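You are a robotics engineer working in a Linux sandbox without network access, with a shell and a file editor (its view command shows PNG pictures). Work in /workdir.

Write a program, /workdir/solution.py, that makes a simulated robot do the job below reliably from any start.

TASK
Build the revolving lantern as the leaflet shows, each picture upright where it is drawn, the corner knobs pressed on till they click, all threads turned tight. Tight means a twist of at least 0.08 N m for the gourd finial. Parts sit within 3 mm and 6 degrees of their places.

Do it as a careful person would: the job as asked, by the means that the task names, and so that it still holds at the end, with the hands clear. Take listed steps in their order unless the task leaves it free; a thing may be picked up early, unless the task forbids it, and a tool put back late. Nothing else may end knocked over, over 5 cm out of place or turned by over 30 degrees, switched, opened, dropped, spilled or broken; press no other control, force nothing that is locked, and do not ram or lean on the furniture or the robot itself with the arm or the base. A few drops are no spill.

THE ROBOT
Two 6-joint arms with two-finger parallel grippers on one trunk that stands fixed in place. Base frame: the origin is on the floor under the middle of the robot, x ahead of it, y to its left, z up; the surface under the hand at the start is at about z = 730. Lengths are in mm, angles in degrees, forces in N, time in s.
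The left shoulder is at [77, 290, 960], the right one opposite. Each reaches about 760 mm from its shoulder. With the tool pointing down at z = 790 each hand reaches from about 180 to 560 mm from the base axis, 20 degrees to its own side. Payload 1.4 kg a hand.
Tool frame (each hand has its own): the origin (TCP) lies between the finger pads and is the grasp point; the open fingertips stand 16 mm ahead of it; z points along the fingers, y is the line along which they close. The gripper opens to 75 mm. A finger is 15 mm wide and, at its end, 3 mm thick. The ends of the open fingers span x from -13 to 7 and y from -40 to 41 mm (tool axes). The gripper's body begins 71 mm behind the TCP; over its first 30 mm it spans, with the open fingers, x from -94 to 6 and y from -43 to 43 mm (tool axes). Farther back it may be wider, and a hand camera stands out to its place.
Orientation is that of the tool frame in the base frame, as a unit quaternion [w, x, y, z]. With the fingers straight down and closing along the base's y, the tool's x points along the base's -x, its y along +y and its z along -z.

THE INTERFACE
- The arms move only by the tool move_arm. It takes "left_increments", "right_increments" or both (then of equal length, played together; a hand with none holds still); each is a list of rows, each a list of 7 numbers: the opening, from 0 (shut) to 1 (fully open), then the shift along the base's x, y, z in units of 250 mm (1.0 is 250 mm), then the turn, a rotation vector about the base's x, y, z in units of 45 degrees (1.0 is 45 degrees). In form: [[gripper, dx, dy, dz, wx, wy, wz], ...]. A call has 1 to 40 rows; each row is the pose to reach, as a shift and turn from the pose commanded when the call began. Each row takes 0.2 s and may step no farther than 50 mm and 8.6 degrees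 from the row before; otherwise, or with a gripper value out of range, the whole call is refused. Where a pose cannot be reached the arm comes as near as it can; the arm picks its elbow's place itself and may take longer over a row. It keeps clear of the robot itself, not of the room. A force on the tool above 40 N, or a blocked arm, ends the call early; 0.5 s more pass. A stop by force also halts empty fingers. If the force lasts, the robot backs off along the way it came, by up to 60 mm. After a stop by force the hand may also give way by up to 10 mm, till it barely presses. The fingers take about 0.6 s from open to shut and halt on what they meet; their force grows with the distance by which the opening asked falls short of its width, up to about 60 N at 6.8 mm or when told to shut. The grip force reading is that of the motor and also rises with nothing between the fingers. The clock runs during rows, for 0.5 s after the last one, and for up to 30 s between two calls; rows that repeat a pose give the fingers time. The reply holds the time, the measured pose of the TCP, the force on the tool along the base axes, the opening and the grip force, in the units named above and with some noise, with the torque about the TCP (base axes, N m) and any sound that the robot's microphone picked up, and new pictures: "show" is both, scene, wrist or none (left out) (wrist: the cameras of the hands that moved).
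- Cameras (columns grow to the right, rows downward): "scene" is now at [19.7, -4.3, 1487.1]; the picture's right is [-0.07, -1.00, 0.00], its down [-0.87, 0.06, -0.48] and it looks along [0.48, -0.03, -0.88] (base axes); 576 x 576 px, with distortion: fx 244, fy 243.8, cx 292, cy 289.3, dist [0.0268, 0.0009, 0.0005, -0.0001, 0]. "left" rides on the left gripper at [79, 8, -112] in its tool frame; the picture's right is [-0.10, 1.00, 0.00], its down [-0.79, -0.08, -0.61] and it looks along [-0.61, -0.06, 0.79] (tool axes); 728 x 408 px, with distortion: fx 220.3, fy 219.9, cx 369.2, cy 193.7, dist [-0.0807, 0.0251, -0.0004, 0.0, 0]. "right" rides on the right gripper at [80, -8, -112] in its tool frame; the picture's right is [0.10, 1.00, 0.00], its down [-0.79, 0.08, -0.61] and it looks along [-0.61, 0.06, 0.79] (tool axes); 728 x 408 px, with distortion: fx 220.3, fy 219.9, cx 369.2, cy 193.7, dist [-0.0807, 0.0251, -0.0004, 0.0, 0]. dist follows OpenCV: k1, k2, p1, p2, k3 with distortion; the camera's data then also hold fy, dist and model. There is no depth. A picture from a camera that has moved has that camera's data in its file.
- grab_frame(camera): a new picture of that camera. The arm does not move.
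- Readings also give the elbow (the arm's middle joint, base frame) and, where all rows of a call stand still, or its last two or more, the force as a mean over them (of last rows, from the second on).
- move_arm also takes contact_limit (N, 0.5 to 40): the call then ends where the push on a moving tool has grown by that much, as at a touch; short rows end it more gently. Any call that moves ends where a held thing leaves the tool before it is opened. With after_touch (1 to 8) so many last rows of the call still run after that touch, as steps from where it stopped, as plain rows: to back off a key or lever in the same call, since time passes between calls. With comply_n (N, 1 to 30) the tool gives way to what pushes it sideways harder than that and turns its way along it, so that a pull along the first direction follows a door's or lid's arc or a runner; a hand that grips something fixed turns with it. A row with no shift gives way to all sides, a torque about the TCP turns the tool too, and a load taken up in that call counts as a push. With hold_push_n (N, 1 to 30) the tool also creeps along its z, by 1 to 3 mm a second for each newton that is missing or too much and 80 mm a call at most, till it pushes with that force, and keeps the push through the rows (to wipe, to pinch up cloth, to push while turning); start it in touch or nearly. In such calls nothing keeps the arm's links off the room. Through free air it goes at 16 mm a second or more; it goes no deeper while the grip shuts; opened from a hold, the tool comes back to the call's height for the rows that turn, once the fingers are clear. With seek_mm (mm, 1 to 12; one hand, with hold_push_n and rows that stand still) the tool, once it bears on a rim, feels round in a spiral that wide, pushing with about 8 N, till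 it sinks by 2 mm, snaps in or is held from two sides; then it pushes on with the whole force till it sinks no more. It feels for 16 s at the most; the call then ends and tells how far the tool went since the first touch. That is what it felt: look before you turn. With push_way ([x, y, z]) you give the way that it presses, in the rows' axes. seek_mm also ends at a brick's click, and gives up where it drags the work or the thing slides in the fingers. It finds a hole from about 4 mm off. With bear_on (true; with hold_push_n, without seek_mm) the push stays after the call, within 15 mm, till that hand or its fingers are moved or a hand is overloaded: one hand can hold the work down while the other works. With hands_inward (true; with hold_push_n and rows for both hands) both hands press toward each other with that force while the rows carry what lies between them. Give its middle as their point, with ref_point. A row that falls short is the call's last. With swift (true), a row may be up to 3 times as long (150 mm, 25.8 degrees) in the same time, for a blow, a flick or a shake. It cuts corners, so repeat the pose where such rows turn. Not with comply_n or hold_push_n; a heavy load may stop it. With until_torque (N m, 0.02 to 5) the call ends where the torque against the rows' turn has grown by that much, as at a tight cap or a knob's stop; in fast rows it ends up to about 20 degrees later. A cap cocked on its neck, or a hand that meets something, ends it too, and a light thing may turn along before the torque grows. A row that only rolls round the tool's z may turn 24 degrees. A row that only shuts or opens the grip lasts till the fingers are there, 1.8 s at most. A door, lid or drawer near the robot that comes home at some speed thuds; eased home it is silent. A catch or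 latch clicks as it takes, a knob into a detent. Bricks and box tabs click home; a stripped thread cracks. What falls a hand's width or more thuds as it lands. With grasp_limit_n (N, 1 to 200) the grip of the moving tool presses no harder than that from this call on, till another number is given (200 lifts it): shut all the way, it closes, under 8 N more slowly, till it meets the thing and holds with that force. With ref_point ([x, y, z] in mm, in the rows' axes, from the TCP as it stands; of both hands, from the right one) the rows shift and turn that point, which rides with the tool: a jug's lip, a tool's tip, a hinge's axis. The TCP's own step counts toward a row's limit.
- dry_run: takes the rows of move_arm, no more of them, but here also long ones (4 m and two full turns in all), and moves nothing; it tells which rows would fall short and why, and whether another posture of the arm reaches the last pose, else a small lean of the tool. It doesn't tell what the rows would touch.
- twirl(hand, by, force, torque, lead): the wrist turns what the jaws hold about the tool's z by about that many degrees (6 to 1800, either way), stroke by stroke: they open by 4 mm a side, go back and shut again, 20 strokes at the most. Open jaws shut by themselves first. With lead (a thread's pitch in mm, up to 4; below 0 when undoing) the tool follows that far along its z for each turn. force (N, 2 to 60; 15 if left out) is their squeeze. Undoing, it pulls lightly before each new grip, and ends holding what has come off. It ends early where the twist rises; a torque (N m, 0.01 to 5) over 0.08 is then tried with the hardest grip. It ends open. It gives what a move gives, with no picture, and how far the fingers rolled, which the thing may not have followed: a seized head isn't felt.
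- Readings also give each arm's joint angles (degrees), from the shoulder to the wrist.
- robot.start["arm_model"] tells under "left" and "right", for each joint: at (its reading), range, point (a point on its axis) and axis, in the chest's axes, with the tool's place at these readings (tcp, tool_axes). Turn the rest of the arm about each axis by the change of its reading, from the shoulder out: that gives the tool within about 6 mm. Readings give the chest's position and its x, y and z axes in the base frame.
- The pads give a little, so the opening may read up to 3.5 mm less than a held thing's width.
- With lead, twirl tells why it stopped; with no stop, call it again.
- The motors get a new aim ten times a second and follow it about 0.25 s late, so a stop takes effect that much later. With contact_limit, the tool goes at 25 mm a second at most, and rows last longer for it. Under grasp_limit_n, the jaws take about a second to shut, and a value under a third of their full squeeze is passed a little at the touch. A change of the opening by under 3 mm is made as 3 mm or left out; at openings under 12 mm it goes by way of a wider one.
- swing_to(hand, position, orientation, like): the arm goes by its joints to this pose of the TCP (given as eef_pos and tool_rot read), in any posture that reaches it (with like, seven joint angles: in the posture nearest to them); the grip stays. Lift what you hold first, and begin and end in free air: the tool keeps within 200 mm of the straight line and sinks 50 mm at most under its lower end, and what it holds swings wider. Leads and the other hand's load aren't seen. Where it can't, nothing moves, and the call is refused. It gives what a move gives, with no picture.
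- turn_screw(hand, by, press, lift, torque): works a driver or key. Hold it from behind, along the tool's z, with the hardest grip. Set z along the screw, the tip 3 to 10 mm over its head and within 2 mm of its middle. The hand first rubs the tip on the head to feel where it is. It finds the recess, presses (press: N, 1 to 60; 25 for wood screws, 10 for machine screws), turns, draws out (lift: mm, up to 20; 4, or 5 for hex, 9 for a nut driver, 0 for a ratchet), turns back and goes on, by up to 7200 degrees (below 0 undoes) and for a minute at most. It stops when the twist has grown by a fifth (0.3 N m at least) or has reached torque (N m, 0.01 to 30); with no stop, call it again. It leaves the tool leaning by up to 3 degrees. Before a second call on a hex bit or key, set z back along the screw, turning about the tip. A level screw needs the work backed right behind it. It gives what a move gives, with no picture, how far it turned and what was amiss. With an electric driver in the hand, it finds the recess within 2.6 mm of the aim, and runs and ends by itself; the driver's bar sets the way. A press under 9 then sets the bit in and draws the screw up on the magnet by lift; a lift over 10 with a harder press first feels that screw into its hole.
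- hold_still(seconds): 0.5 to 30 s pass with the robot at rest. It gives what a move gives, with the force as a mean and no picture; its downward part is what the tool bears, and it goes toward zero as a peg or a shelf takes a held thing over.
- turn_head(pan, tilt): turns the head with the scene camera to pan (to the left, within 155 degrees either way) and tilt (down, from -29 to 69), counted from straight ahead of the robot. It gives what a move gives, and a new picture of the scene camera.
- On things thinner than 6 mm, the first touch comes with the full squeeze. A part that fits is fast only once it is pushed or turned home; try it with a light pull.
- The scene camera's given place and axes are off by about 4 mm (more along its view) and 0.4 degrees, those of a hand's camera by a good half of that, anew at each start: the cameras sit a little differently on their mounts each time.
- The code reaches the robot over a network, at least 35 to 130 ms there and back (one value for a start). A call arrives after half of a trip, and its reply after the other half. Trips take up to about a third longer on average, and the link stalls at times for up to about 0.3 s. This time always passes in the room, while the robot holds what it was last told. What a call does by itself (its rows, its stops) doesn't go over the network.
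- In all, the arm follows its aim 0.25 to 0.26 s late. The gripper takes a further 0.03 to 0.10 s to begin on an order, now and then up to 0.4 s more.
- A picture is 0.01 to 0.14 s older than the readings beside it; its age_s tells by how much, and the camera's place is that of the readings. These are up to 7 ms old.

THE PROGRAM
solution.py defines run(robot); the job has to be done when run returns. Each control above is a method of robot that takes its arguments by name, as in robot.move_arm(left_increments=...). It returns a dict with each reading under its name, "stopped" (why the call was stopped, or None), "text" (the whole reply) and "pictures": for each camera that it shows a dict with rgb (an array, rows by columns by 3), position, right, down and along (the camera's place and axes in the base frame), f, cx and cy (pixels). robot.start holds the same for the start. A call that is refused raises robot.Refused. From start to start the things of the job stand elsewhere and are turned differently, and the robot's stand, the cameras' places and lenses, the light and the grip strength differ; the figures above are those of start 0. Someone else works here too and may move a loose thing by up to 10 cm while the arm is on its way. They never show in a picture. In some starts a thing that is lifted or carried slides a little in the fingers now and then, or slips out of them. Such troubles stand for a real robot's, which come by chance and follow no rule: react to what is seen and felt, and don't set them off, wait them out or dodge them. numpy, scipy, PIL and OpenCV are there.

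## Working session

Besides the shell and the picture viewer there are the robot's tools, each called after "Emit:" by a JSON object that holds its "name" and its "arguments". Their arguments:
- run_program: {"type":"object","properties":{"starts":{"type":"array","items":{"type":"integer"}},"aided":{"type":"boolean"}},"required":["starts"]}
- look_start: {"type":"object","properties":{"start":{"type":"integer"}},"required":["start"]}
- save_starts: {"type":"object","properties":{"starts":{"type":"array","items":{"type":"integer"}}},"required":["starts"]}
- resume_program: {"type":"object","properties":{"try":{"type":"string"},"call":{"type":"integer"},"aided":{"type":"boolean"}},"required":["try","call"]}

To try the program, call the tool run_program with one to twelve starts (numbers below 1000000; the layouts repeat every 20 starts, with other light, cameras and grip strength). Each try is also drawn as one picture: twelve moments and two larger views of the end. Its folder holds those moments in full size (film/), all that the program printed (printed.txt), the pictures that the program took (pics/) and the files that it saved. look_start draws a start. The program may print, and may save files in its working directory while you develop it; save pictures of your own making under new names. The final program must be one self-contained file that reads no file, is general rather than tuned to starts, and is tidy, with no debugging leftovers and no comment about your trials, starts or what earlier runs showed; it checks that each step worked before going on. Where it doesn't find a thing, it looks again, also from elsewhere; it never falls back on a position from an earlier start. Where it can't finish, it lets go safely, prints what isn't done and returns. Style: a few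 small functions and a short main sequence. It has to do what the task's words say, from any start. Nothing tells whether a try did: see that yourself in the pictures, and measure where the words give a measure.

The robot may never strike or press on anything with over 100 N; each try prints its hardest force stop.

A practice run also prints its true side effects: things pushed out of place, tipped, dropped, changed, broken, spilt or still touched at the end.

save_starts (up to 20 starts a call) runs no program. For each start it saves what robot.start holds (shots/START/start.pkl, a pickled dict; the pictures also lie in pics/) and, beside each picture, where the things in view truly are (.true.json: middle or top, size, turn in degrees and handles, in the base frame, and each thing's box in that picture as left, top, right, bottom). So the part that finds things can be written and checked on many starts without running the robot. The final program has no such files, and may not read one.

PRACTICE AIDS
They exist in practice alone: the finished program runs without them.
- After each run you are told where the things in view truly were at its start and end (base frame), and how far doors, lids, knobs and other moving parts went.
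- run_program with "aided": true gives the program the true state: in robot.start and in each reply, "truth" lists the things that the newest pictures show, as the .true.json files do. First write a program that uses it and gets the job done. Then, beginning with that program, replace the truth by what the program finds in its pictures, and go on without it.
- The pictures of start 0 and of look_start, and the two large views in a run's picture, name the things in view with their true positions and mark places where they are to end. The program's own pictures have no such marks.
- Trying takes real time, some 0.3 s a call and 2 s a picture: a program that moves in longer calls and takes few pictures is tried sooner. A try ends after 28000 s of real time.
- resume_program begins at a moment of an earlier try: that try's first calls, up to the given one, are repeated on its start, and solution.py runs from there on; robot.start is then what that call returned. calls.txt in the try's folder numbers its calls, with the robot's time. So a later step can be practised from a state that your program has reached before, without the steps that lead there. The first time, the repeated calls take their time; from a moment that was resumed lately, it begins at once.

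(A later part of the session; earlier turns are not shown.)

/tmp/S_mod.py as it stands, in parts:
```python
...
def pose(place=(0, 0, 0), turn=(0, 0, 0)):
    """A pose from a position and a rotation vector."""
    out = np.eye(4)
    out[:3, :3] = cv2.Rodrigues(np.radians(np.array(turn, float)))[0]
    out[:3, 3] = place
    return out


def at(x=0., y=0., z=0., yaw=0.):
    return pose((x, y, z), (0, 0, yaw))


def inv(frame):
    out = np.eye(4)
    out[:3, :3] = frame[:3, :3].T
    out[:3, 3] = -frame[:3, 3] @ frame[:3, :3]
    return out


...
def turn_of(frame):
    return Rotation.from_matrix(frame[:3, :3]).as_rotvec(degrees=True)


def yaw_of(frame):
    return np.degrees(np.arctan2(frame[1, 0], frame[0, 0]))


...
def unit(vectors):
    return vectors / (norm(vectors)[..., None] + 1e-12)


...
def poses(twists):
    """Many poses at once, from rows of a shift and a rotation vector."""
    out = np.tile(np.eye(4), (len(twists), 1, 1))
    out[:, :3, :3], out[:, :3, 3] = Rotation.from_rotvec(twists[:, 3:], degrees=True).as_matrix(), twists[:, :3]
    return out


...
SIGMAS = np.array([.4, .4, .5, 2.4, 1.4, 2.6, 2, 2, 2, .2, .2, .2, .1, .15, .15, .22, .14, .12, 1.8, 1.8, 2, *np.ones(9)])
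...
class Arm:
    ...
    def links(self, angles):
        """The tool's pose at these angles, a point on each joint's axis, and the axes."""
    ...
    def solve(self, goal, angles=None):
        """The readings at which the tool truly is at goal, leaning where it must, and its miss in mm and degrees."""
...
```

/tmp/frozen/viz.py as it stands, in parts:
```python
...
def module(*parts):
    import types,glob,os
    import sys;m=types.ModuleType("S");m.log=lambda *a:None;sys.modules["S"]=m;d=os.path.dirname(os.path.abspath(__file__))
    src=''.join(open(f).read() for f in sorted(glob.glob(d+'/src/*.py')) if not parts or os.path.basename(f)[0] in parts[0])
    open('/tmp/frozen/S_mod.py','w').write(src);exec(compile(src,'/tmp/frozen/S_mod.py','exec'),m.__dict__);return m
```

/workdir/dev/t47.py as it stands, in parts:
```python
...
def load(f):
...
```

```bash
cd /workdir/dev; cat > t58.py <<'E'
import viz,pickle,numpy as np,sys
from scipy.optimize import least_squares
S=viz.module('abcdefgh');np.set_printoptions(precision=1,suppress=True,linewidth=220)
D=pickle.load(open('/tmp/poses.pkl','rb'))
def eye(a,ang,e,extra,mode):
    ang=ang.copy();pre=np.eye(4);b=S.at(*a.pivots[0])
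    if mode=='tilt': pre=b@S.pose(turn=(*extra[:2],0))@S.inv(b)
    if mode=='scale': ang=ang+(ang-S.HOME)*extra[:6]/100
    fr,pv,ax=a.links(ang+e[:6])
    if mode=='roll':
        b=S.at(*pv[1]);pre=b@S.pose(turn=S.unit(pv[2]-pv[1])*extra[0])@S.inv(b)
    if mode=='plane':
        b=S.at(*pv[1]);pre=b@S.pose(turn=np.cross(ax[0],ax[1])*extra[0])@S.inv(b)
    if mode=='wrist':
        b=S.at(*pv[4]);pre=b@S.pose(turn=np.cross(ax[3],ax[4])*extra[0])@S.inv(b);fr=fr@S.pose(turn=(*extra[1:3],0))
    fr=pre@fr;fr[:3,3]+=e[12:15]-a.home_slopes@e[:6]
    return fr@S.pose(e[6:9])@a.mount@S.pose(turn=e[9:12])
SG=np.r_[S.SIGMAS[:12],3,3,3]
for s,d in D.items():
  for side in sys.argv[1].split(','):
    a=object.__new__(S.Arm);vars(a).update(d['arms'][side]);rows=[r for r in d['rows'] if r['side']==side];keys=list(dict.fromkeys(r['truth'] for r in rows));o=[]
    for mode,n in (('none',0),('tilt',2),('scale',6),('roll',1),('plane',1),('wrist',3)):
        def res(x):
            e,extra,pl=x[:15],x[15:15+n],x[15+n:].reshape(-1,3);out=[(e-np.r_[np.zeros(12),1,0,-4])/SG,extra/1.,(pl/(.35,.35,.35)).ravel()]
            for r in rows:
                X,Y,Z,yaw=r['truth'];p=pl[keys.index(r['truth'])]
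                fr=S.at(X+p[0],Y+p[1],754 if r['name']=='base' else 736,yaw+p[2]-(90 if r['name']=='base' else 0))
                df=S.inv(r['seen'])@S.inv(eye(a,r['angles'],e,extra,mode))@fr
                if r['name']!='base': df=df@S.at(yaw=-90*round(S.yaw_of(df)/90))
                C=r['cov']+np.diag([.9,.9,.9,.25,.25,.25])**2
                out.append(np.linalg.solve(np.linalg.cholesky(C),np.r_[df[:3,3],S.turn_of(df)]))
            return np.hstack(out)
        r=least_squares(res,np.zeros(15+n+3*len(keys)));o.append(f'{mode} {2*r.cost:.0f} {r.x[15:15+n].round(2).tolist() if 0<n<4 else ""}')
    print(s,side,len(rows)*6,' | '.join(o),flush=True)
E
python3 t58.py right,left
```

```text
0 right 66 none 75  | tilt 45 [-0.1, -0.89] | scale 61  | roll 74 [0.19] | plane 75 [-0.03] | wrist 72 [-0.32, 0.15, -0.19]
0 left 36 none 21  | tilt 19 [0.11, -0.47] | scale 16  | roll 20 [0.32] | plane 17 [0.73] | wrist 20 [0.21, 0.06, -0.12]
2 right 84 none 103  | tilt 51 [-0.02, -1.13] | scale 81  | roll 103 [0.16] | plane 101 [0.35] | wrist 101 [-0.08, 0.02, -0.29]
2 left 36 none 28  | tilt 23 [0.35, -0.55] | scale 23  | roll 28 [0.2] | plane 23 [0.81] | wrist 27 [-0.16, -0.17, 0.1]
5 right 66 none 76  | tilt 59 [0.1, -0.71] | scale 57  | roll 70 [0.48] | plane 75 [-0.18] | wrist 73 [-0.34, -0.09, -0.21]
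5 left 36 none 65  | tilt 56 [0.5, -0.83] | scale 62  | roll 65 [0.19] | plane 63 [0.55] | wrist 58 [-0.91, -0.06, 0.26]
6 right 60 none 70  | tilt 34 [-0.04, -0.94] | scale 61  | roll 61 [0.65] | plane 70 [-0.05] | wrist 68 [-0.55, -0.21, -0.09]
6 left 36 none 26  | tilt 18 [0.5, -0.66] | scale 18  | roll 26 [0.22] | plane 21 [0.85] | wrist 25 [-0.11, -0.23, -0.06]
9 right 84 none 107  | tilt 66 [-0.07, -0.99] | scale 88  | roll 106 [0.2] | plane 106 [0.1] | wrist 105 [-0.32, 0.05, 0.03]
9 left 36 none 26  | tilt 20 [0.28, -0.69] | scale 22  | roll 26 [-0.13] | plane 19 [0.99] | wrist 25 [0.01, -0.32, -0.01]
13 right 84 none 87  | tilt 73 [-0.03, -0.63] | scale 64  | roll 84 [-0.32] | plane 86 [0.23] | wrist 85 [-0.1, 0.14, 0.26]
13 left 36 none 22  | tilt 19 [0.31, -0.46] | scale 20  | roll 22 [0.04] | plane 20 [0.55] | wrist 21 [-0.33, -0.02, 0.08]
17 right 66 none 64  | tilt 44 [-0.41, -0.16] | scale 58  | roll 63 [-0.19] | plane 64 [-0.03] | wrist 59 [-0.66, -0.1, 0.17]
17 left 36 none 30  | tilt 20 [0.47, -0.78] | scale 22  | roll 30 [-0.21] | plane 23 [0.92] | wrist 29 [-0.22, -0.08, 0.09]
```

```bash
cd /workdir/dev; cat > t59.py <<'E'
exec(open('t58.py').read().split('for s,d in D.items()')[0])
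for s,d in D.items():
    a=object.__new__(S.Arm);vars(a).update(d['arms']['right']);allrows=[r for r in d['rows'] if r['side']=='right'];keys=list(dict.fromkeys(r['truth'] for r in allrows))
    for mode,n in (('none',0),('tilt',2)):
      for use in ('base','all'):
        rows=[r for r in allrows if use=='all' or r['name']=='base']
        def one(r,x):
            e,extra,pl=x[:15],x[15:15+n],x[15+n:].reshape(-1,3)
            X,Y,Z,yaw=r['truth'];p=pl[keys.index(r['truth'])]
            fr=S.at(X+p[0],Y+p[1],754 if r['name']=='base' else 736,yaw+p[2]-(90 if r['name']=='base' else 0))
            df=S.inv(r['seen'])@S.inv(eye(a,r['angles'],e,extra,mode))@fr
            if r['name']!='base': df=df@S.at(yaw=-90*round(S.yaw_of(df)/90))
            return np.r_[df[:3,3],S.turn_of(df)]
        def res(x):
            out=[(x[:15]-np.r_[np.zeros(12),1,0,-4])/SG,x[15:15+n]/1.,(x[15+n:].reshape(-1,3)/(30,30,30)).ravel()]
            return np.hstack(out+[np.linalg.solve(np.linalg.cholesky(r['cov']+np.diag([.9,.9,.9,.25,.25,.25])**2),one(r,x)) for r in rows])
        r=least_squares(res,np.zeros(15+n+3*len(keys)));print(s,mode,use,round(2*r.cost),r.x[:15+n],'roof',one(allrows[-2],r.x)[2:5],'site',r.x[15+n:].reshape(-1,3)[-2])
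E
python3 t59.py
```

```text
0 none base 42 [-0.  -0.2  0.2  1.  -1.  -0.7 -4.2 -0.2  0.4 -0.1 -0.2 -0.1  1.  -0.  -4.4] roof [ 1.8  0.8 -0.5] site [-0.8  1.3  0.4]
0 none all 61 [-0.  -0.4  0.3  1.1 -1.1 -0.8 -3.9 -0.5  0.4 -0.2 -0.1 -0.1  1.   0.  -4.3] roof [ 1.4  0.6 -0.4] site [-0.8  1.2  0.4]
0 tilt base 35 [-0.   0.1  0.3  1.1 -1.4 -0.5 -4.3 -0.6  0.8 -0.  -0.2 -0.1  1.  -0.  -6.6 -0.1 -0.6] roof [ 0.4  0.4 -0.2] site [-0.9 -0.1  0.1]
0 tilt all 37 [-0.   0.2  0.3  1.1 -1.5 -0.5 -4.2 -0.8  1.  -0.1 -0.2 -0.1  1.   0.  -7.2 -0.2 -0.8] roof [ 0.1  0.3 -0.1] site [-1.1 -0.5  0.1]
2 none base 58 [-0.  -0.1  0.3 -0.   0.2 -0.1 -2.6 -0.5 -0.8 -0.2 -0.1 -0.1  1.  -0.1 -3. ] roof [ 1.5  0.9 -0.4] site [-0.2  1.5  0.3]
2 none all 85 [ 0.  -0.2  0.4  0.1  0.1  0.6 -2.3 -1.2 -0.7 -0.3 -0.1 -0.1  1.  -0.  -2.9] roof [ 1.1  0.6 -0.3] site [-0.4  0.8 -0.5]
2 tilt base 38 [-0.   0.3  0.4 -0.  -0.4  0.2 -2.6 -0.8 -0.1 -0.1 -0.1 -0.1  1.  -0.  -5.3 -0.4 -0.9] roof [-2.3  0.5  0.3] site [-1.  -0.4 -0.1]
2 tilt all 44 [-0.   0.6  0.4  0.1 -0.3  0.3 -2.6 -0.9 -0.1 -0.1 -0.1 -0.1  1.   0.  -7.2 -0.1 -1. ] roof [-0.1  0.1  0.1] site [-0.8 -0.5 -0.2]
5 none base 41 [ 0.  -0.2  0.1  0.7  2.1 -1.  -0.8  3.3 -0.8 -0.1  0.1 -0.1  0.9  0.  -2.5] roof [ 0.8  0.9 -0.1] site [ 4.3  0.  -0.5]
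5 none all 61 [ 0.  -0.2  0.2  0.8  1.9 -0.6 -0.6  3.  -0.9 -0.2  0.  -0.1  0.9  0.1 -2.4] roof [ 0.8  0.6 -0.1] site [ 3.9 -0.5 -0.9]
5 tilt base 37 [ 0.   0.2  0.2  0.7  2.2 -1.1 -0.8  3.3 -0.5 -0.   0.1 -0.   0.9  0.  -5.5  0.4 -0.4] roof [ 3.5  0.5 -0.2] site [ 4.6 -0.2 -0.4]
5 tilt all 50 [ 0.   0.4  0.2  0.7  1.8 -0.8 -0.7  3.1 -0.7 -0.1  0.1 -0.   0.9  0.1 -5.7  0.1 -0.6] roof [0.8 0.2 0. ] site [ 3.7 -1.1 -0.7]
6 none base 24 [ 0.   0.2  0.2 -0.7  0.3 -1.8  1.3  1.  -2.5  0.   0.1  0.   1.  -0.  -3.2] roof [ 1.1  1.1 -0.9] site [0.1 1.1 0.6]
6 none all 57 [ 0.   0.   0.3 -0.7  0.1 -2.3  1.6  0.7 -2.5 -0.1  0.2  0.1  1.  -0.  -3.1] roof [ 0.7  0.8 -0.7] site [-0.   1.5  1.1]
6 tilt base 22 [-0.   0.2  0.2 -0.7  0.1 -1.7  1.2  0.9 -2.4  0.1  0.1  0.   1.  -0.  -3.9 -0.1 -0.3] roof [ 0.   1.  -0.7] site [-0.   0.7  0.5]
6 tilt all 32 [-0.   0.6  0.3 -0.7 -0.3 -1.8  1.2  0.8 -2.1  0.1  0.2  0.1  1.   0.  -6.5 -0.1 -0.9] roof [ 0.   0.3 -0.3] site [-0.2  0.1  0.6]
9 none base 54 [ 0.  -0.1  0.2 -1.3 -0.7  3.2  2.3  0.6 -3.1  0.2 -0.1 -0.1  1.  -0.  -1.9] roof [ 1.9  0.8 -0.6] site [ 0.4  0.5 -0.3]
9 none all 86 [ 0.  -0.3  0.2 -1.2 -0.8  3.6  2.4  0.2 -2.9  0.1 -0.1 -0.1  1.   0.  -1.8] roof [ 1.4  0.6 -0.4] site [ 0.4  0.2 -0.8]
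9 tilt base 47 [ 0.   0.4  0.2 -1.4 -1.   3.3  2.3  0.5 -2.6  0.2 -0.1 -0.1  1.   0.  -3.9 -0.1 -0.6] roof [ 0.6  0.4 -0.3] site [-0.3 -0.5 -0.4]
9 tilt all 54 [-0.   0.6  0.2 -1.4 -1.2  3.4  2.3  0.3 -2.3  0.2 -0.1 -0.1  1.   0.  -4.9 -0.1 -0.9] roof [-0.   0.2 -0.1] site [-0.7 -1.  -0.5]
13 none base 62 [ 0.  -0.   0.3 -0.2  0.6 -1.1 -0.5 -0.3  0.6  0.3 -0.1 -0.1  0.9 -0.1 -2.8] roof [ 1.4  0.2 -0.2] site [ 1.7  0.7 -0.2]
13 none all 67 [ 0.  -0.1  0.3 -0.1  0.6 -1.  -0.5 -0.4  0.5  0.3 -0.1 -0.1  0.9 -0.  -2.9] roof [ 1.1  0.2 -0.2] site [ 1.9  0.7 -0.2]
13 tilt base 58 [ 0.   0.3  0.3 -0.2  0.3 -0.8 -0.5 -0.4  0.9  0.3 -0.1 -0.1  0.9 -0.  -4.6 -0.1 -0.5] roof [-0.2 -0.  -0. ] site [ 1.4 -0.2 -0.4]
13 tilt all 58 [ 0.   0.2  0.3 -0.2  0.3 -0.8 -0.5 -0.3  0.9  0.3 -0.1 -0.1  0.9 -0.  -4.4 -0.1 -0.5] roof [-0.1 -0.  -0. ] site [ 1.4 -0.1 -0.4]
17 none base 37 [ 0.   0.2  0.3 -4.9  0.2 -5.2 -1.9  0.1  1.2  0.1  0.1  0.   1.  -0.  -4.9] roof [ 3.  -0.2 -0.2] site [ 1.6 -0.4  0.1]
17 none all 57 [ 0.   0.3  0.5 -5.2  0.2 -5.3 -1.8  0.1  0.9  0.1  0.1 -0.   1.  -0.  -4.6] roof [ 2.4 -0.2 -0.2] site [ 1.3 -0.2  0.2]
17 tilt base 34 [ 0.   0.1  0.3 -4.9 -0.1 -5.1 -2.  -0.2  1.   0.1  0.1  0.   1.   0.  -4.4 -0.4 -0.1] roof [ 0.6 -0.2  0.1] site [ 1.3 -0.9  0. ]
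17 tilt all 35 [ 0.   0.   0.2 -4.9 -0.1 -5.2 -2.  -0.1  0.8  0.1  0.   0.   0.9  0.  -3.4 -0.5 -0. ] roof [ 0.1 -0.   0.1] site [ 1.2 -0.8  0.1]
```

```bash
cd /workdir/dev; ls src; wc -l src/*; cp -r src src_old6; cat src/a_geom.py src/b_see.py
```

```text
a_geom.py
b_see.py
c_parts.py
d_arm.py
e_hand.py
f_bench.py
g_steps.py
h_main.py
  112 src/a_geom.py
  340 src/b_see.py
   49 src/c_parts.py
  362 src/d_arm.py
  110 src/e_hand.py
  184 src/f_bench.py
  267 src/g_steps.py
  169 src/h_main.py
 1593 total
import contextlib
import dataclasses
import functools
import itertools

import cv2
import numpy as np
from scipy.linalg import block_diag
from scipy.spatial import ConvexHull
from scipy.spatial.transform import Rotation


# ---------------------------------------------------------------- poses (4 x 4, mm and degrees)

def pose(place=(0, 0, 0), turn=(0, 0, 0)):
    """A pose from a position and a rotation vector."""
    out = np.eye(4)
    out[:3, :3] = cv2.Rodrigues(np.radians(np.array(turn, float)))[0]
    out[:3, 3] = place
    return out


def at(x=0., y=0., z=0., yaw=0.):
    return pose((x, y, z), (0, 0, yaw))


def inv(frame):
    out = np.eye(4)
    out[:3, :3] = frame[:3, :3].T
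    out[:3, 3] = -frame[:3, 3] @ frame[:3, :3]
    return out


def carry(frame, points):
    return np.asarray(points, float) @ frame[:3, :3].T + frame[:3, 3]


def turn_of(frame):
    return Rotation.from_matrix(frame[:3, :3]).as_rotvec(degrees=True)


def yaw_of(frame):
    return np.degrees(np.arctan2(frame[1, 0], frame[0, 0]))


def wrap(angle, period=360):
    return (angle + period / 2) % period - period / 2


def norm(vectors):
    return np.linalg.norm(vectors, axis=-1)


def unit(vectors):
    return vectors / (norm(vectors)[..., None] + 1e-12)


# ---------------------------------------------------------------- solids

class Piece:
    """A convex solid."""

    def __init__(self, corners):
        self.corners = np.array(corners, float)
        hull = ConvexHull(self.corners)
        self.planes, self.faces = np.unique(hull.equations.round(6), axis=0), self.corners[hull.simplices]

    def outline(self, eye):
        """The closed chain of corners that bounds the solid as seen from eye."""
        rays = self.corners - eye
        ahead = unit(unit(rays).mean(0))
        across = unit(np.cross(ahead, (.36, .48, .8)))
        flat = rays @ np.c_[across, np.cross(ahead, across)] / np.maximum(rays @ ahead, 1e-3)[:, None]
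        return self.corners[cv2.convexHull(flat.astype('f4'), returnPoints=False, clockwise=True)[:, 0]]

    def blocks(self, eye, points, reach):
        """Whether the sight lines to the points, taken reach times as long, pass through it."""
        start = self.planes[:, :3] @ eye + self.planes[:, 3]
        slope = (points - eye) @ self.planes[:, :3].T
        slope[np.abs(slope) < 1e-9] = 1e-9
        cross = -start / slope
        enter = np.where(slope < 0, cross, 0).max(1)
        return enter < np.where(slope > 0, cross, reach).min(1).clip(max=reach)

    def cloud(self):
        """Points spread over its surface, about 6 mm apart."""
        count = int(np.ptp(self.corners, axis=0).max() / 6) + 1
        shares = np.array([(a, b, count - a - b) for a in range(count + 1) for b in range(count + 1 - a)]) / count
        points = (shares @ self.faces).reshape(-1, 3)
        return points[np.unique((points / 6).round(), axis=0, return_index=True)[1]]

    def gap(self, points):
        return (points @ self.planes[:, :3].T + self.planes[:, 3]).max(-1)


def ring(radius, z, x=0., y=0., count=32):
    angle = np.arange(count) * 2 * np.pi / count
    return np.c_[x + radius * np.cos(angle), y + radius * np.sin(angle), np.full(count, z)]


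def oblong(half_x, half_y, z, x=0., y=0.):
    return np.array([(x + a * half_x, y + b * half_y, z) for a, b in ((1, 1), (-1, 1), (-1, -1), (1, -1))], float)


def turned(*profile, count=32):
    """A solid of revolution from (radius, z) pairs."""
    return Piece(np.vstack([ring(radius, z, count=count) for radius, z in profile]))


def block(half_x, half_y, low, high, x=0., y=0.):
    return Piece(np.vstack([oblong(half_x, half_y, z, x, y) for z in (low, high)]))


# ---------------------------------------------------------------- pictures

def soft(value, low, high):
    return np.clip((value - low) / (high - low), 0, 1)


def red(rgb):
    r, g, b = np.moveaxis(rgb, -1, 0)
    return soft((r + b - 2 * g) / (r + g + b + 60), .01, .14) * soft((r - g) / (r + g + 40), .02, .12)


def lacquer(rgb):
    """Red paint in the light, against other colours and against the dark of a hole or a side."""
    return red(rgb) * soft(rgb[..., 0], 25, 130)


def yellow(rgb):
    r, g, b = np.moveaxis(rgb, -1, 0)
    return soft((np.minimum(r, g) - b) / (g + b + 30), .02, .18)


def gold(rgb):
    r, g, b = np.moveaxis(rgb, -1, 0)
    return soft((np.minimum(r, g) - b) / (g + b + 30), .1, .5)


def wood(rgb):
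    r, g, b = np.moveaxis(rgb, -1, 0)
    return yellow(rgb) * (1 - soft((np.minimum(r, g) - b) / (g + b + 30), .36, .52))


def green(rgb):
    r, g, b = np.moveaxis(rgb, -1, 0)
    return soft((g - np.maximum(r, b)) / (g + r + 30), -.02, .16)


def blue(rgb):
    r, g, b = np.moveaxis(rgb, -1, 0)
    return soft((b - r) / (b + r + 30), .05, .3)


def pale(rgb):
    return 1 - soft(np.ptp(rgb, axis=-1) / (rgb.max(-1) + 30), .2, .35)


def dark(rgb):
    return -bright(rgb)


def bright(rgb):
    return np.log(rgb.sum(-1) + 30)


def look_up(image, pixels):
    grid = np.clip(pixels, -9, 2000).astype('f4').reshape(len(pixels), -1, 2)
    found = cv2.remap(image, grid, None, cv2.INTER_LINEAR, borderMode=cv2.BORDER_REPLICATE)
    return found.reshape(pixels.shape[:-1] + image.shape[2:])


def colour_cast(data):
    """A camera's colour cast, from the dark greys in a picture, which are mostly the robot's own."""
    pixels = np.asarray(data['rgb'], 'f4')[::2, ::2].reshape(-1, 3) + .5
    pixels = pixels[(pixels[:, 1] > 20) & (pixels[:, 1] < 80)]
    hues, middle = np.log(pixels / pixels[:, 1:2]), np.zeros(3, 'f4')
    for width in (.25, .15, .1, .08, .06):
        middle = np.median(hues[np.abs(hues - middle).max(1) < width], 0)
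    return np.exp(middle) / np.float32((1, 1, .98))


class Picture:
    """One picture with its lens; points are given in the camera's frame."""

    def __init__(self, data, cast=1):
        self.rgb, self.levels = np.asarray(data['rgb'], 'f4') / cast, {}
        self.focal = np.array([data['f'], data.get('fy', data['f'])])
        self.middle = np.array([data['cx'], data['cy']])
        self.dist = np.array(data.get('dist', np.zeros(5)), float)
        self.size = np.array(self.rgb.shape[1::-1])
        self.free = np.ones(self.rgb.shape[:2], 'f4')
        self.eye = pose(data['position'])
        self.eye[:3, :3] = Rotation.from_matrix(np.c_[data['right'], data['down'], data['along']]).as_matrix()

    def pixels(self, points):
        flat = points[..., :2] / np.maximum(points[..., 2:], 1.)
        x, y = np.moveaxis(flat, -1, 0)
        r2 = x * x + y * y
        k1, k2, p1, p2, _ = self.dist
        skew = np.stack([2 * p1 * x * y + p2 * (r2 + 2 * x * x), p1 * (r2 + 2 * y * y) + 2 * p2 * x * y], -1)
        return (flat * (1 + k1 * r2 + k2 * r2 * r2)[..., None] + skew) * self.focal + self.middle

    def rays(self, pixels):
        lens = np.array([[self.focal[0], 0, self.middle[0]], [0, self.focal[1], self.middle[1]], [0, 0, 1]])
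        flat = cv2.undistortPointsIter(np.array(pixels, float).reshape(-1, 1, 2), lens, self.dist, None, None,
                                       (cv2.TERM_CRITERIA_COUNT, 30, 0))[:, 0]
        return np.c_[flat, np.ones(len(flat))]

    def shows(self, pixels, margin=3):
        return ((pixels > margin) & (pixels < self.size - 1 - margin)).all(-1)

    def colours(self, pixels):
        return look_up(self.rgb, pixels)

    def level(self, pixels, tint, blur):
        if (tint, blur) not in self.levels:
            self.levels[tint, blur] = cv2.GaussianBlur(tint(self.rgb).astype('f4'), (0, 0), blur)
        return look_up(self.levels[tint, blur], pixels)

    def claim(self, shape, frame):
        """Marks the pixels of a thing that has been found, so that they count for no other."""
        for piece in shape.pieces:
            points = carry(inv(self.eye) @ frame, np.vstack([piece.corners, piece.cloud]))
            points = points[unit(points)[:, 2] > .35]
            if len(points):
                cv2.fillConvexPoly(self.free, cv2.convexHull(self.pixels(points).round().astype('i4')), 0.)

    def edges(self, pixels, outward, tint, width):
        """How far outward each pixel's edge lies, where the tint falls off, and how clear it is."""
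        steps = np.arange(-width - 1.5, width + 1.6, .5)
        level = tint(self.colours(pixels[:, None] + outward[:, None] * steps[:, None]))
        fall = level[:, :-6] + level[:, 1:-5] + level[:, 2:-4] - level[:, 4:-2] - level[:, 5:-1] - level[:, 6:]
        best = (fall * (1 - .3 * (steps[3:-3] / width) ** 2)).argmax(1)
        shift, clear = steps[3:-3][best], fall[np.arange(len(best)), best] / 3
        near = np.arange(-2, 2.1, .5)
        for _ in range(2):
            rgb = self.colours(pixels[:, None] + outward[:, None] * (shift[:, None] + near)[..., None])
            contrast = rgb[:, 0] - rgb[:, -1]
            share = ((rgb - rgb[:, -1:]) * contrast[:, None]).sum(-1) / (contrast ** 2).sum(-1).clip(1)[:, None]
            shift = shift + np.clip(share.clip(0, 1).sum(1) * .5 - 2.25, -.75, .75)
        return shift, soft(clear, .1, .4) * soft(norm(contrast), 8, 30)


class Shape:
    """A body of convex pieces, and flat marks on it: loops with the tint inside if counterclockwise from above.

    Both are given with the tint that sets them off, or pieces with None if their outline is not to be looked for.
    """

    def __init__(self, solids, marks=()):
        self.solids, self.marks = list(solids), list(marks)
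        self.pieces = [piece for piece, _ in solids]

    def __add__(self, other):
        return Shape(self.solids + other.solids, self.marks + other.marks)

    def moved(self, frame, traced=True):
        return Shape([(Piece(carry(frame, piece.corners)), tint if traced else None) for piece, tint in self.solids],
                     [(carry(frame, loop), tint) for loop, tint in self.marks if traced])

    def cloud(self):
        return np.vstack([piece.cloud for piece in self.pieces])

    def samples(self, picture, frame, covers=(), spacing=3.):
        """Visible points on its edges, their directions and tints; frame and covers are in the camera's frame."""
        eye = inv(frame)[:3, 3]
        loops = [(piece.outline(eye), tint, piece) for piece, tint in self.solids if tint]
        loops += [(loop, tint, None) for loop, tint in self.marks
                  if abs(unit(np.cross(loop[1] - loop[0], loop[2] - loop[1])) @ unit(loop.mean(0) - eye)) > .2]
        points, ways, tints = [np.zeros((0, 3))], [np.zeros((0, 3))], []
        for loop, tint, own in loops:
            sides = np.roll(loop, -1, 0) - loop
            sight = loop + sides / 2 - eye
            length = norm(np.cross(sides, unit(sight))) / norm(sight) * picture.focal[0]
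            ends = np.r_[0, np.cumsum(length)]
            count = int(np.clip(ends[-1] / spacing, 10, 240))
            along = (np.arange(count) + .5) * ends[-1] / count
            side = np.searchsorted(ends, along) - 1
            point = loop[side] + sides[side] * ((along - ends[side]) / length[side])[:, None]
            way = unit(sides[side])
            outside = point + unit(np.cross(point - eye, way)) * .004 * norm(point - eye)[:, None]
            seen = np.ones(count, bool)
            for piece in self.pieces:
                if piece is not own:
                    seen &= ~(piece.blocks(eye, outside, 9.) if own else piece.blocks(eye, point, .995))
            points.append(point[seen])
            ways.append(way[seen])
            tints += [tint] * seen.sum()
        points, ways, tints = np.vstack(points), np.vstack(ways), np.array(tints, object)
        ahead = carry(frame, points)
        seen = picture.shows(picture.pixels(ahead)) & (ahead[:, 2] > 10)
        seen &= ~hidden(ahead, covers)
        return points[seen], ways[seen], tints[seen]


def seen_from(frame, bodies):
    """Shapes with their frames, given in another frame."""
    return [(shape, frame @ place) for shape, place in bodies]


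def hidden(points, covers, margin=.008):
    """Which points (camera frame) lie behind, or within an angle of, the covers: (shape, frame) pairs."""
    out = np.zeros(len(points), bool)
    nudges = margin * np.array([(1, 0, 0), (-1, 0, 0), (0, 1, 0), (0, -1, 0)])
    spread = (points + nudges[:, None] * points[:, 2:]).reshape(-1, 3)
    for shape, frame in covers:
        back = inv(frame)
        local = carry(back, spread)
        for piece in shape.pieces:
            out |= piece.blocks(back[:3, 3], local, .995).reshape(4, -1).any(0)
    return out


def normals(picture, frame, points, ways):
    pixels = picture.pixels(carry(frame, points))
    way = unit(picture.pixels(carry(frame, points + .1 * ways)) - pixels)
    return pixels, np.c_[-way[:, 1], way[:, 0]]


def worth(picture, shape, frame, way, covers):
    """How much a picture would tell of a shape's shift along a way; all is given in the camera's frame."""
    points, ways, _ = shape.samples(picture, frame, covers)
    pixels, outward = normals(picture, frame, points, ways)
    return (((picture.pixels(carry(frame, points) + way) - pixels) * outward).sum(-1) ** 2).sum()


def rarity(outward):
    """Weights under which edges of a rare direction, such as a rod's ends, are not outvoted by the others."""
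    weights = ((outward @ outward.T) ** 8).sum(1) ** -.6
    return weights / weights.sum()


def fit(picture, shape, place, spread, start, covers=(), widths=(4, 3, 2, 1.5)):
    """Fits unknowns of covariance spread so that the shape's edges meet those in the picture.

    place(unknowns) is the shape's frame in the camera's. Blur may shift all edges of a tint a little in or out.
    Returns the unknowns, their covariance and the share of the edges that was found.
    """
    points, ways, tints = shape.samples(picture, place(start), covers)
    if len(points) < 8:
        return start, spread, 0.
    count, kinds = len(start), list(dict.fromkeys(tints))
    swell = np.array([tints == tint for tint in kinds], float).T
    prior = block_diag(np.linalg.inv(spread), np.eye(len(kinds)) / .25 ** 2)
    x = np.r_[start, np.zeros(len(kinds))]
    for width in widths:
        pixels, outward = normals(picture, place(x[:count]), points, ways)
        shift, weight = np.zeros(len(pixels)), np.zeros(len(pixels))
        for tint in kinds:
            these = tints == tint
            shift[these], weight[these] = picture.edges(pixels[these], outward[these], tint, width)
        shift -= swell @ x[count:]
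        nudged = np.array([picture.pixels(carry(place(x[:count] + step), points)) for step in .01 * np.eye(count)])
        slopes = np.c_[((nudged - pixels) * outward).sum(-1).T / .01, swell]
        step = np.zeros(len(x))
        for scale in np.geomspace(width / 2, width / 5, 4):
            trust = weight / (1 + ((shift - slopes @ step) / scale) ** 2) / max(scale, .6) ** 2
            information = prior + slopes.T @ (slopes * trust[:, None])
            step = np.linalg.solve(information, slopes.T @ (trust * shift) - prior @ x)
        x = x + step
    share = rarity(outward) @ ((np.abs(shift - slopes @ step) < .8) & (weight > .25))
    return x[:count], np.linalg.inv(information)[:count, :count], share


def search(picture, shape, frames, covers=(), reach=2.5):
    """How well the shape matches the picture in each of many frames near to the first."""
    points, ways, tints = shape.samples(picture, frames[0], covers, spacing=6.)
    if not len(points):
        return np.zeros(len(frames))
    turns, places = frames[:, :3, :3].transpose(0, 2, 1), frames[:, None, :3, 3]
    pixels = picture.pixels(points @ turns + places)
    way = unit(picture.pixels((points + .1 * ways) @ turns + places) - pixels)
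    outward = np.stack([-way[..., 1], way[..., 0]], -1) * reach
    score, weights = np.zeros(len(frames)), rarity(outward[0] / reach)
    for tint in set(tints):
        these = tints == tint
        inner, outer = (picture.level(pixels[:, these] + side * outward[:, these], tint, reach / 2) for side in (-1, 1))
        counts = picture.shows(pixels[:, these]) * look_up(picture.free, pixels[:, these] - outward[:, these])
        score += ((inner - outer).clip(-.3, .6) * counts) @ weights[these]
    return score


def poses(twists):
    """Many poses at once, from rows of a shift and a rotation vector."""
    out = np.tile(np.eye(4), (len(twists), 1, 1))
    out[:, :3, :3], out[:, :3, 3] = Rotation.from_rotvec(twists[:, 3:], degrees=True).as_matrix(), twists[:, :3]
    return out


def find(picture, shape, place, spread, covers=()):
    """Like fit, for one shape, but first tries many values of the unknowns."""
    frame = place(np.zeros(len(spread)))
    nudged = [inv(frame) @ place(step) for step in .1 * np.eye(len(spread))]
    slopes = np.array([np.r_[change[:3, 3], turn_of(change)] for change in nudged]) / .1
    draws = np.random.default_rng(0).normal(size=(1500, len(spread))) @ np.linalg.cholesky(spread).T
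    draws[0], best = 0, np.zeros(len(spread))
    for scale, reach in ((1.2, 3.), (.3, 2.)):
        trials = best + scale * draws
        best = trials[search(picture, shape, frame @ poses(trials @ slopes), covers, reach).argmax()]
    found = fit(picture, shape, place, spread, best, covers)
    for scale in (.1, .2, .3, .45, .6):
        if found[2] < .88:
            trials = found[0] + scale * draws[1:]
            start = trials[search(picture, shape, frame @ poses(trials @ slopes), covers, 1.2).argmax()]
            again = fit(picture, shape, place, spread, start, covers, (2.5, 2, 1.5, 1.5))
            found = again if again[2] > found[2] + .04 else found
    return found


def sharpen(picture, shape, frame):
    """The best score of an upright shape near a frame, and the frame that gives it."""
    trials = frame @ poses(np.random.default_rng(0).uniform(-1, 1, (400, 6)) * (6, 6, 0, 0, 0, 7))
    scores = search(picture, shape, inv(picture.eye) @ trials, reach=1.2)
    return scores.max(), trials[scores.argmax()]


def hunt(picture, shape, tint, period, spots, count):
    """Tries an upright shape on the spots where its tint shows. Returns the best distinct scores and frames."""
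    back, step = inv(picture.eye), min(period, 15)
    ahead = carry(back, spots + shape.cloud.mean(0))
    pixels = picture.pixels(ahead)
    spots = spots[(ahead[:, 2] > 80) & picture.shows(pixels) & (picture.level(pixels, tint, 3.) * look_up(picture.free, pixels) > .15)]
    tiles, scores, frames, found = spots[:, :2] // 120, [np.zeros(0)], [np.zeros((0, 4, 4))], []
    for tile in np.unique(tiles, axis=0):
        near = spots[(tiles == tile).all(1)]
        near = near[norm(near - near.mean(0)).argsort()]
        for yaw in np.arange(0, period, step / 2 if period > 90 else step):
            frames.append(poses(np.c_[near, np.tile((0, 0, yaw), (len(near), 1))]))
            scores.append(search(picture, shape, back @ frames[-1], reach=2.))
    scores, frames = np.hstack(scores), np.vstack(frames)
    while len(scores) and len(found) < count:
        found.append(sharpen(picture, shape, frames[scores.argmax()]))
        apart = norm(frames[:, :2, 3] - found[-1][1][:2, 3]) > 25
        scores, frames = scores[apart], frames[apart]
    return sorted(found, key=lambda entry: -entry[0])


def confirm(pictures, shape, frame):
    """How much all the pictures speak for an upright shape near a frame, and the frame that they agree on."""
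    merit, frames, weights = 0, [], []
    for picture in pictures:
        pixels = picture.pixels(carry(inv(picture.eye) @ frame, shape.cloud))
        inside = picture.shows(pixels)
        score, best = sharpen(picture, shape, frame)
        merit += score * inside.mean() - .1 * (inside * look_up(picture.free, pixels)).mean()
        frames.append(best)
        weights.append(max(score * inside.mean(), .01) ** 3)
    place = np.average([best[:3, 3] for best in frames], 0, weights)
    return merit, at(*place, yaw_of(frames[np.argmax(weights)]))
```

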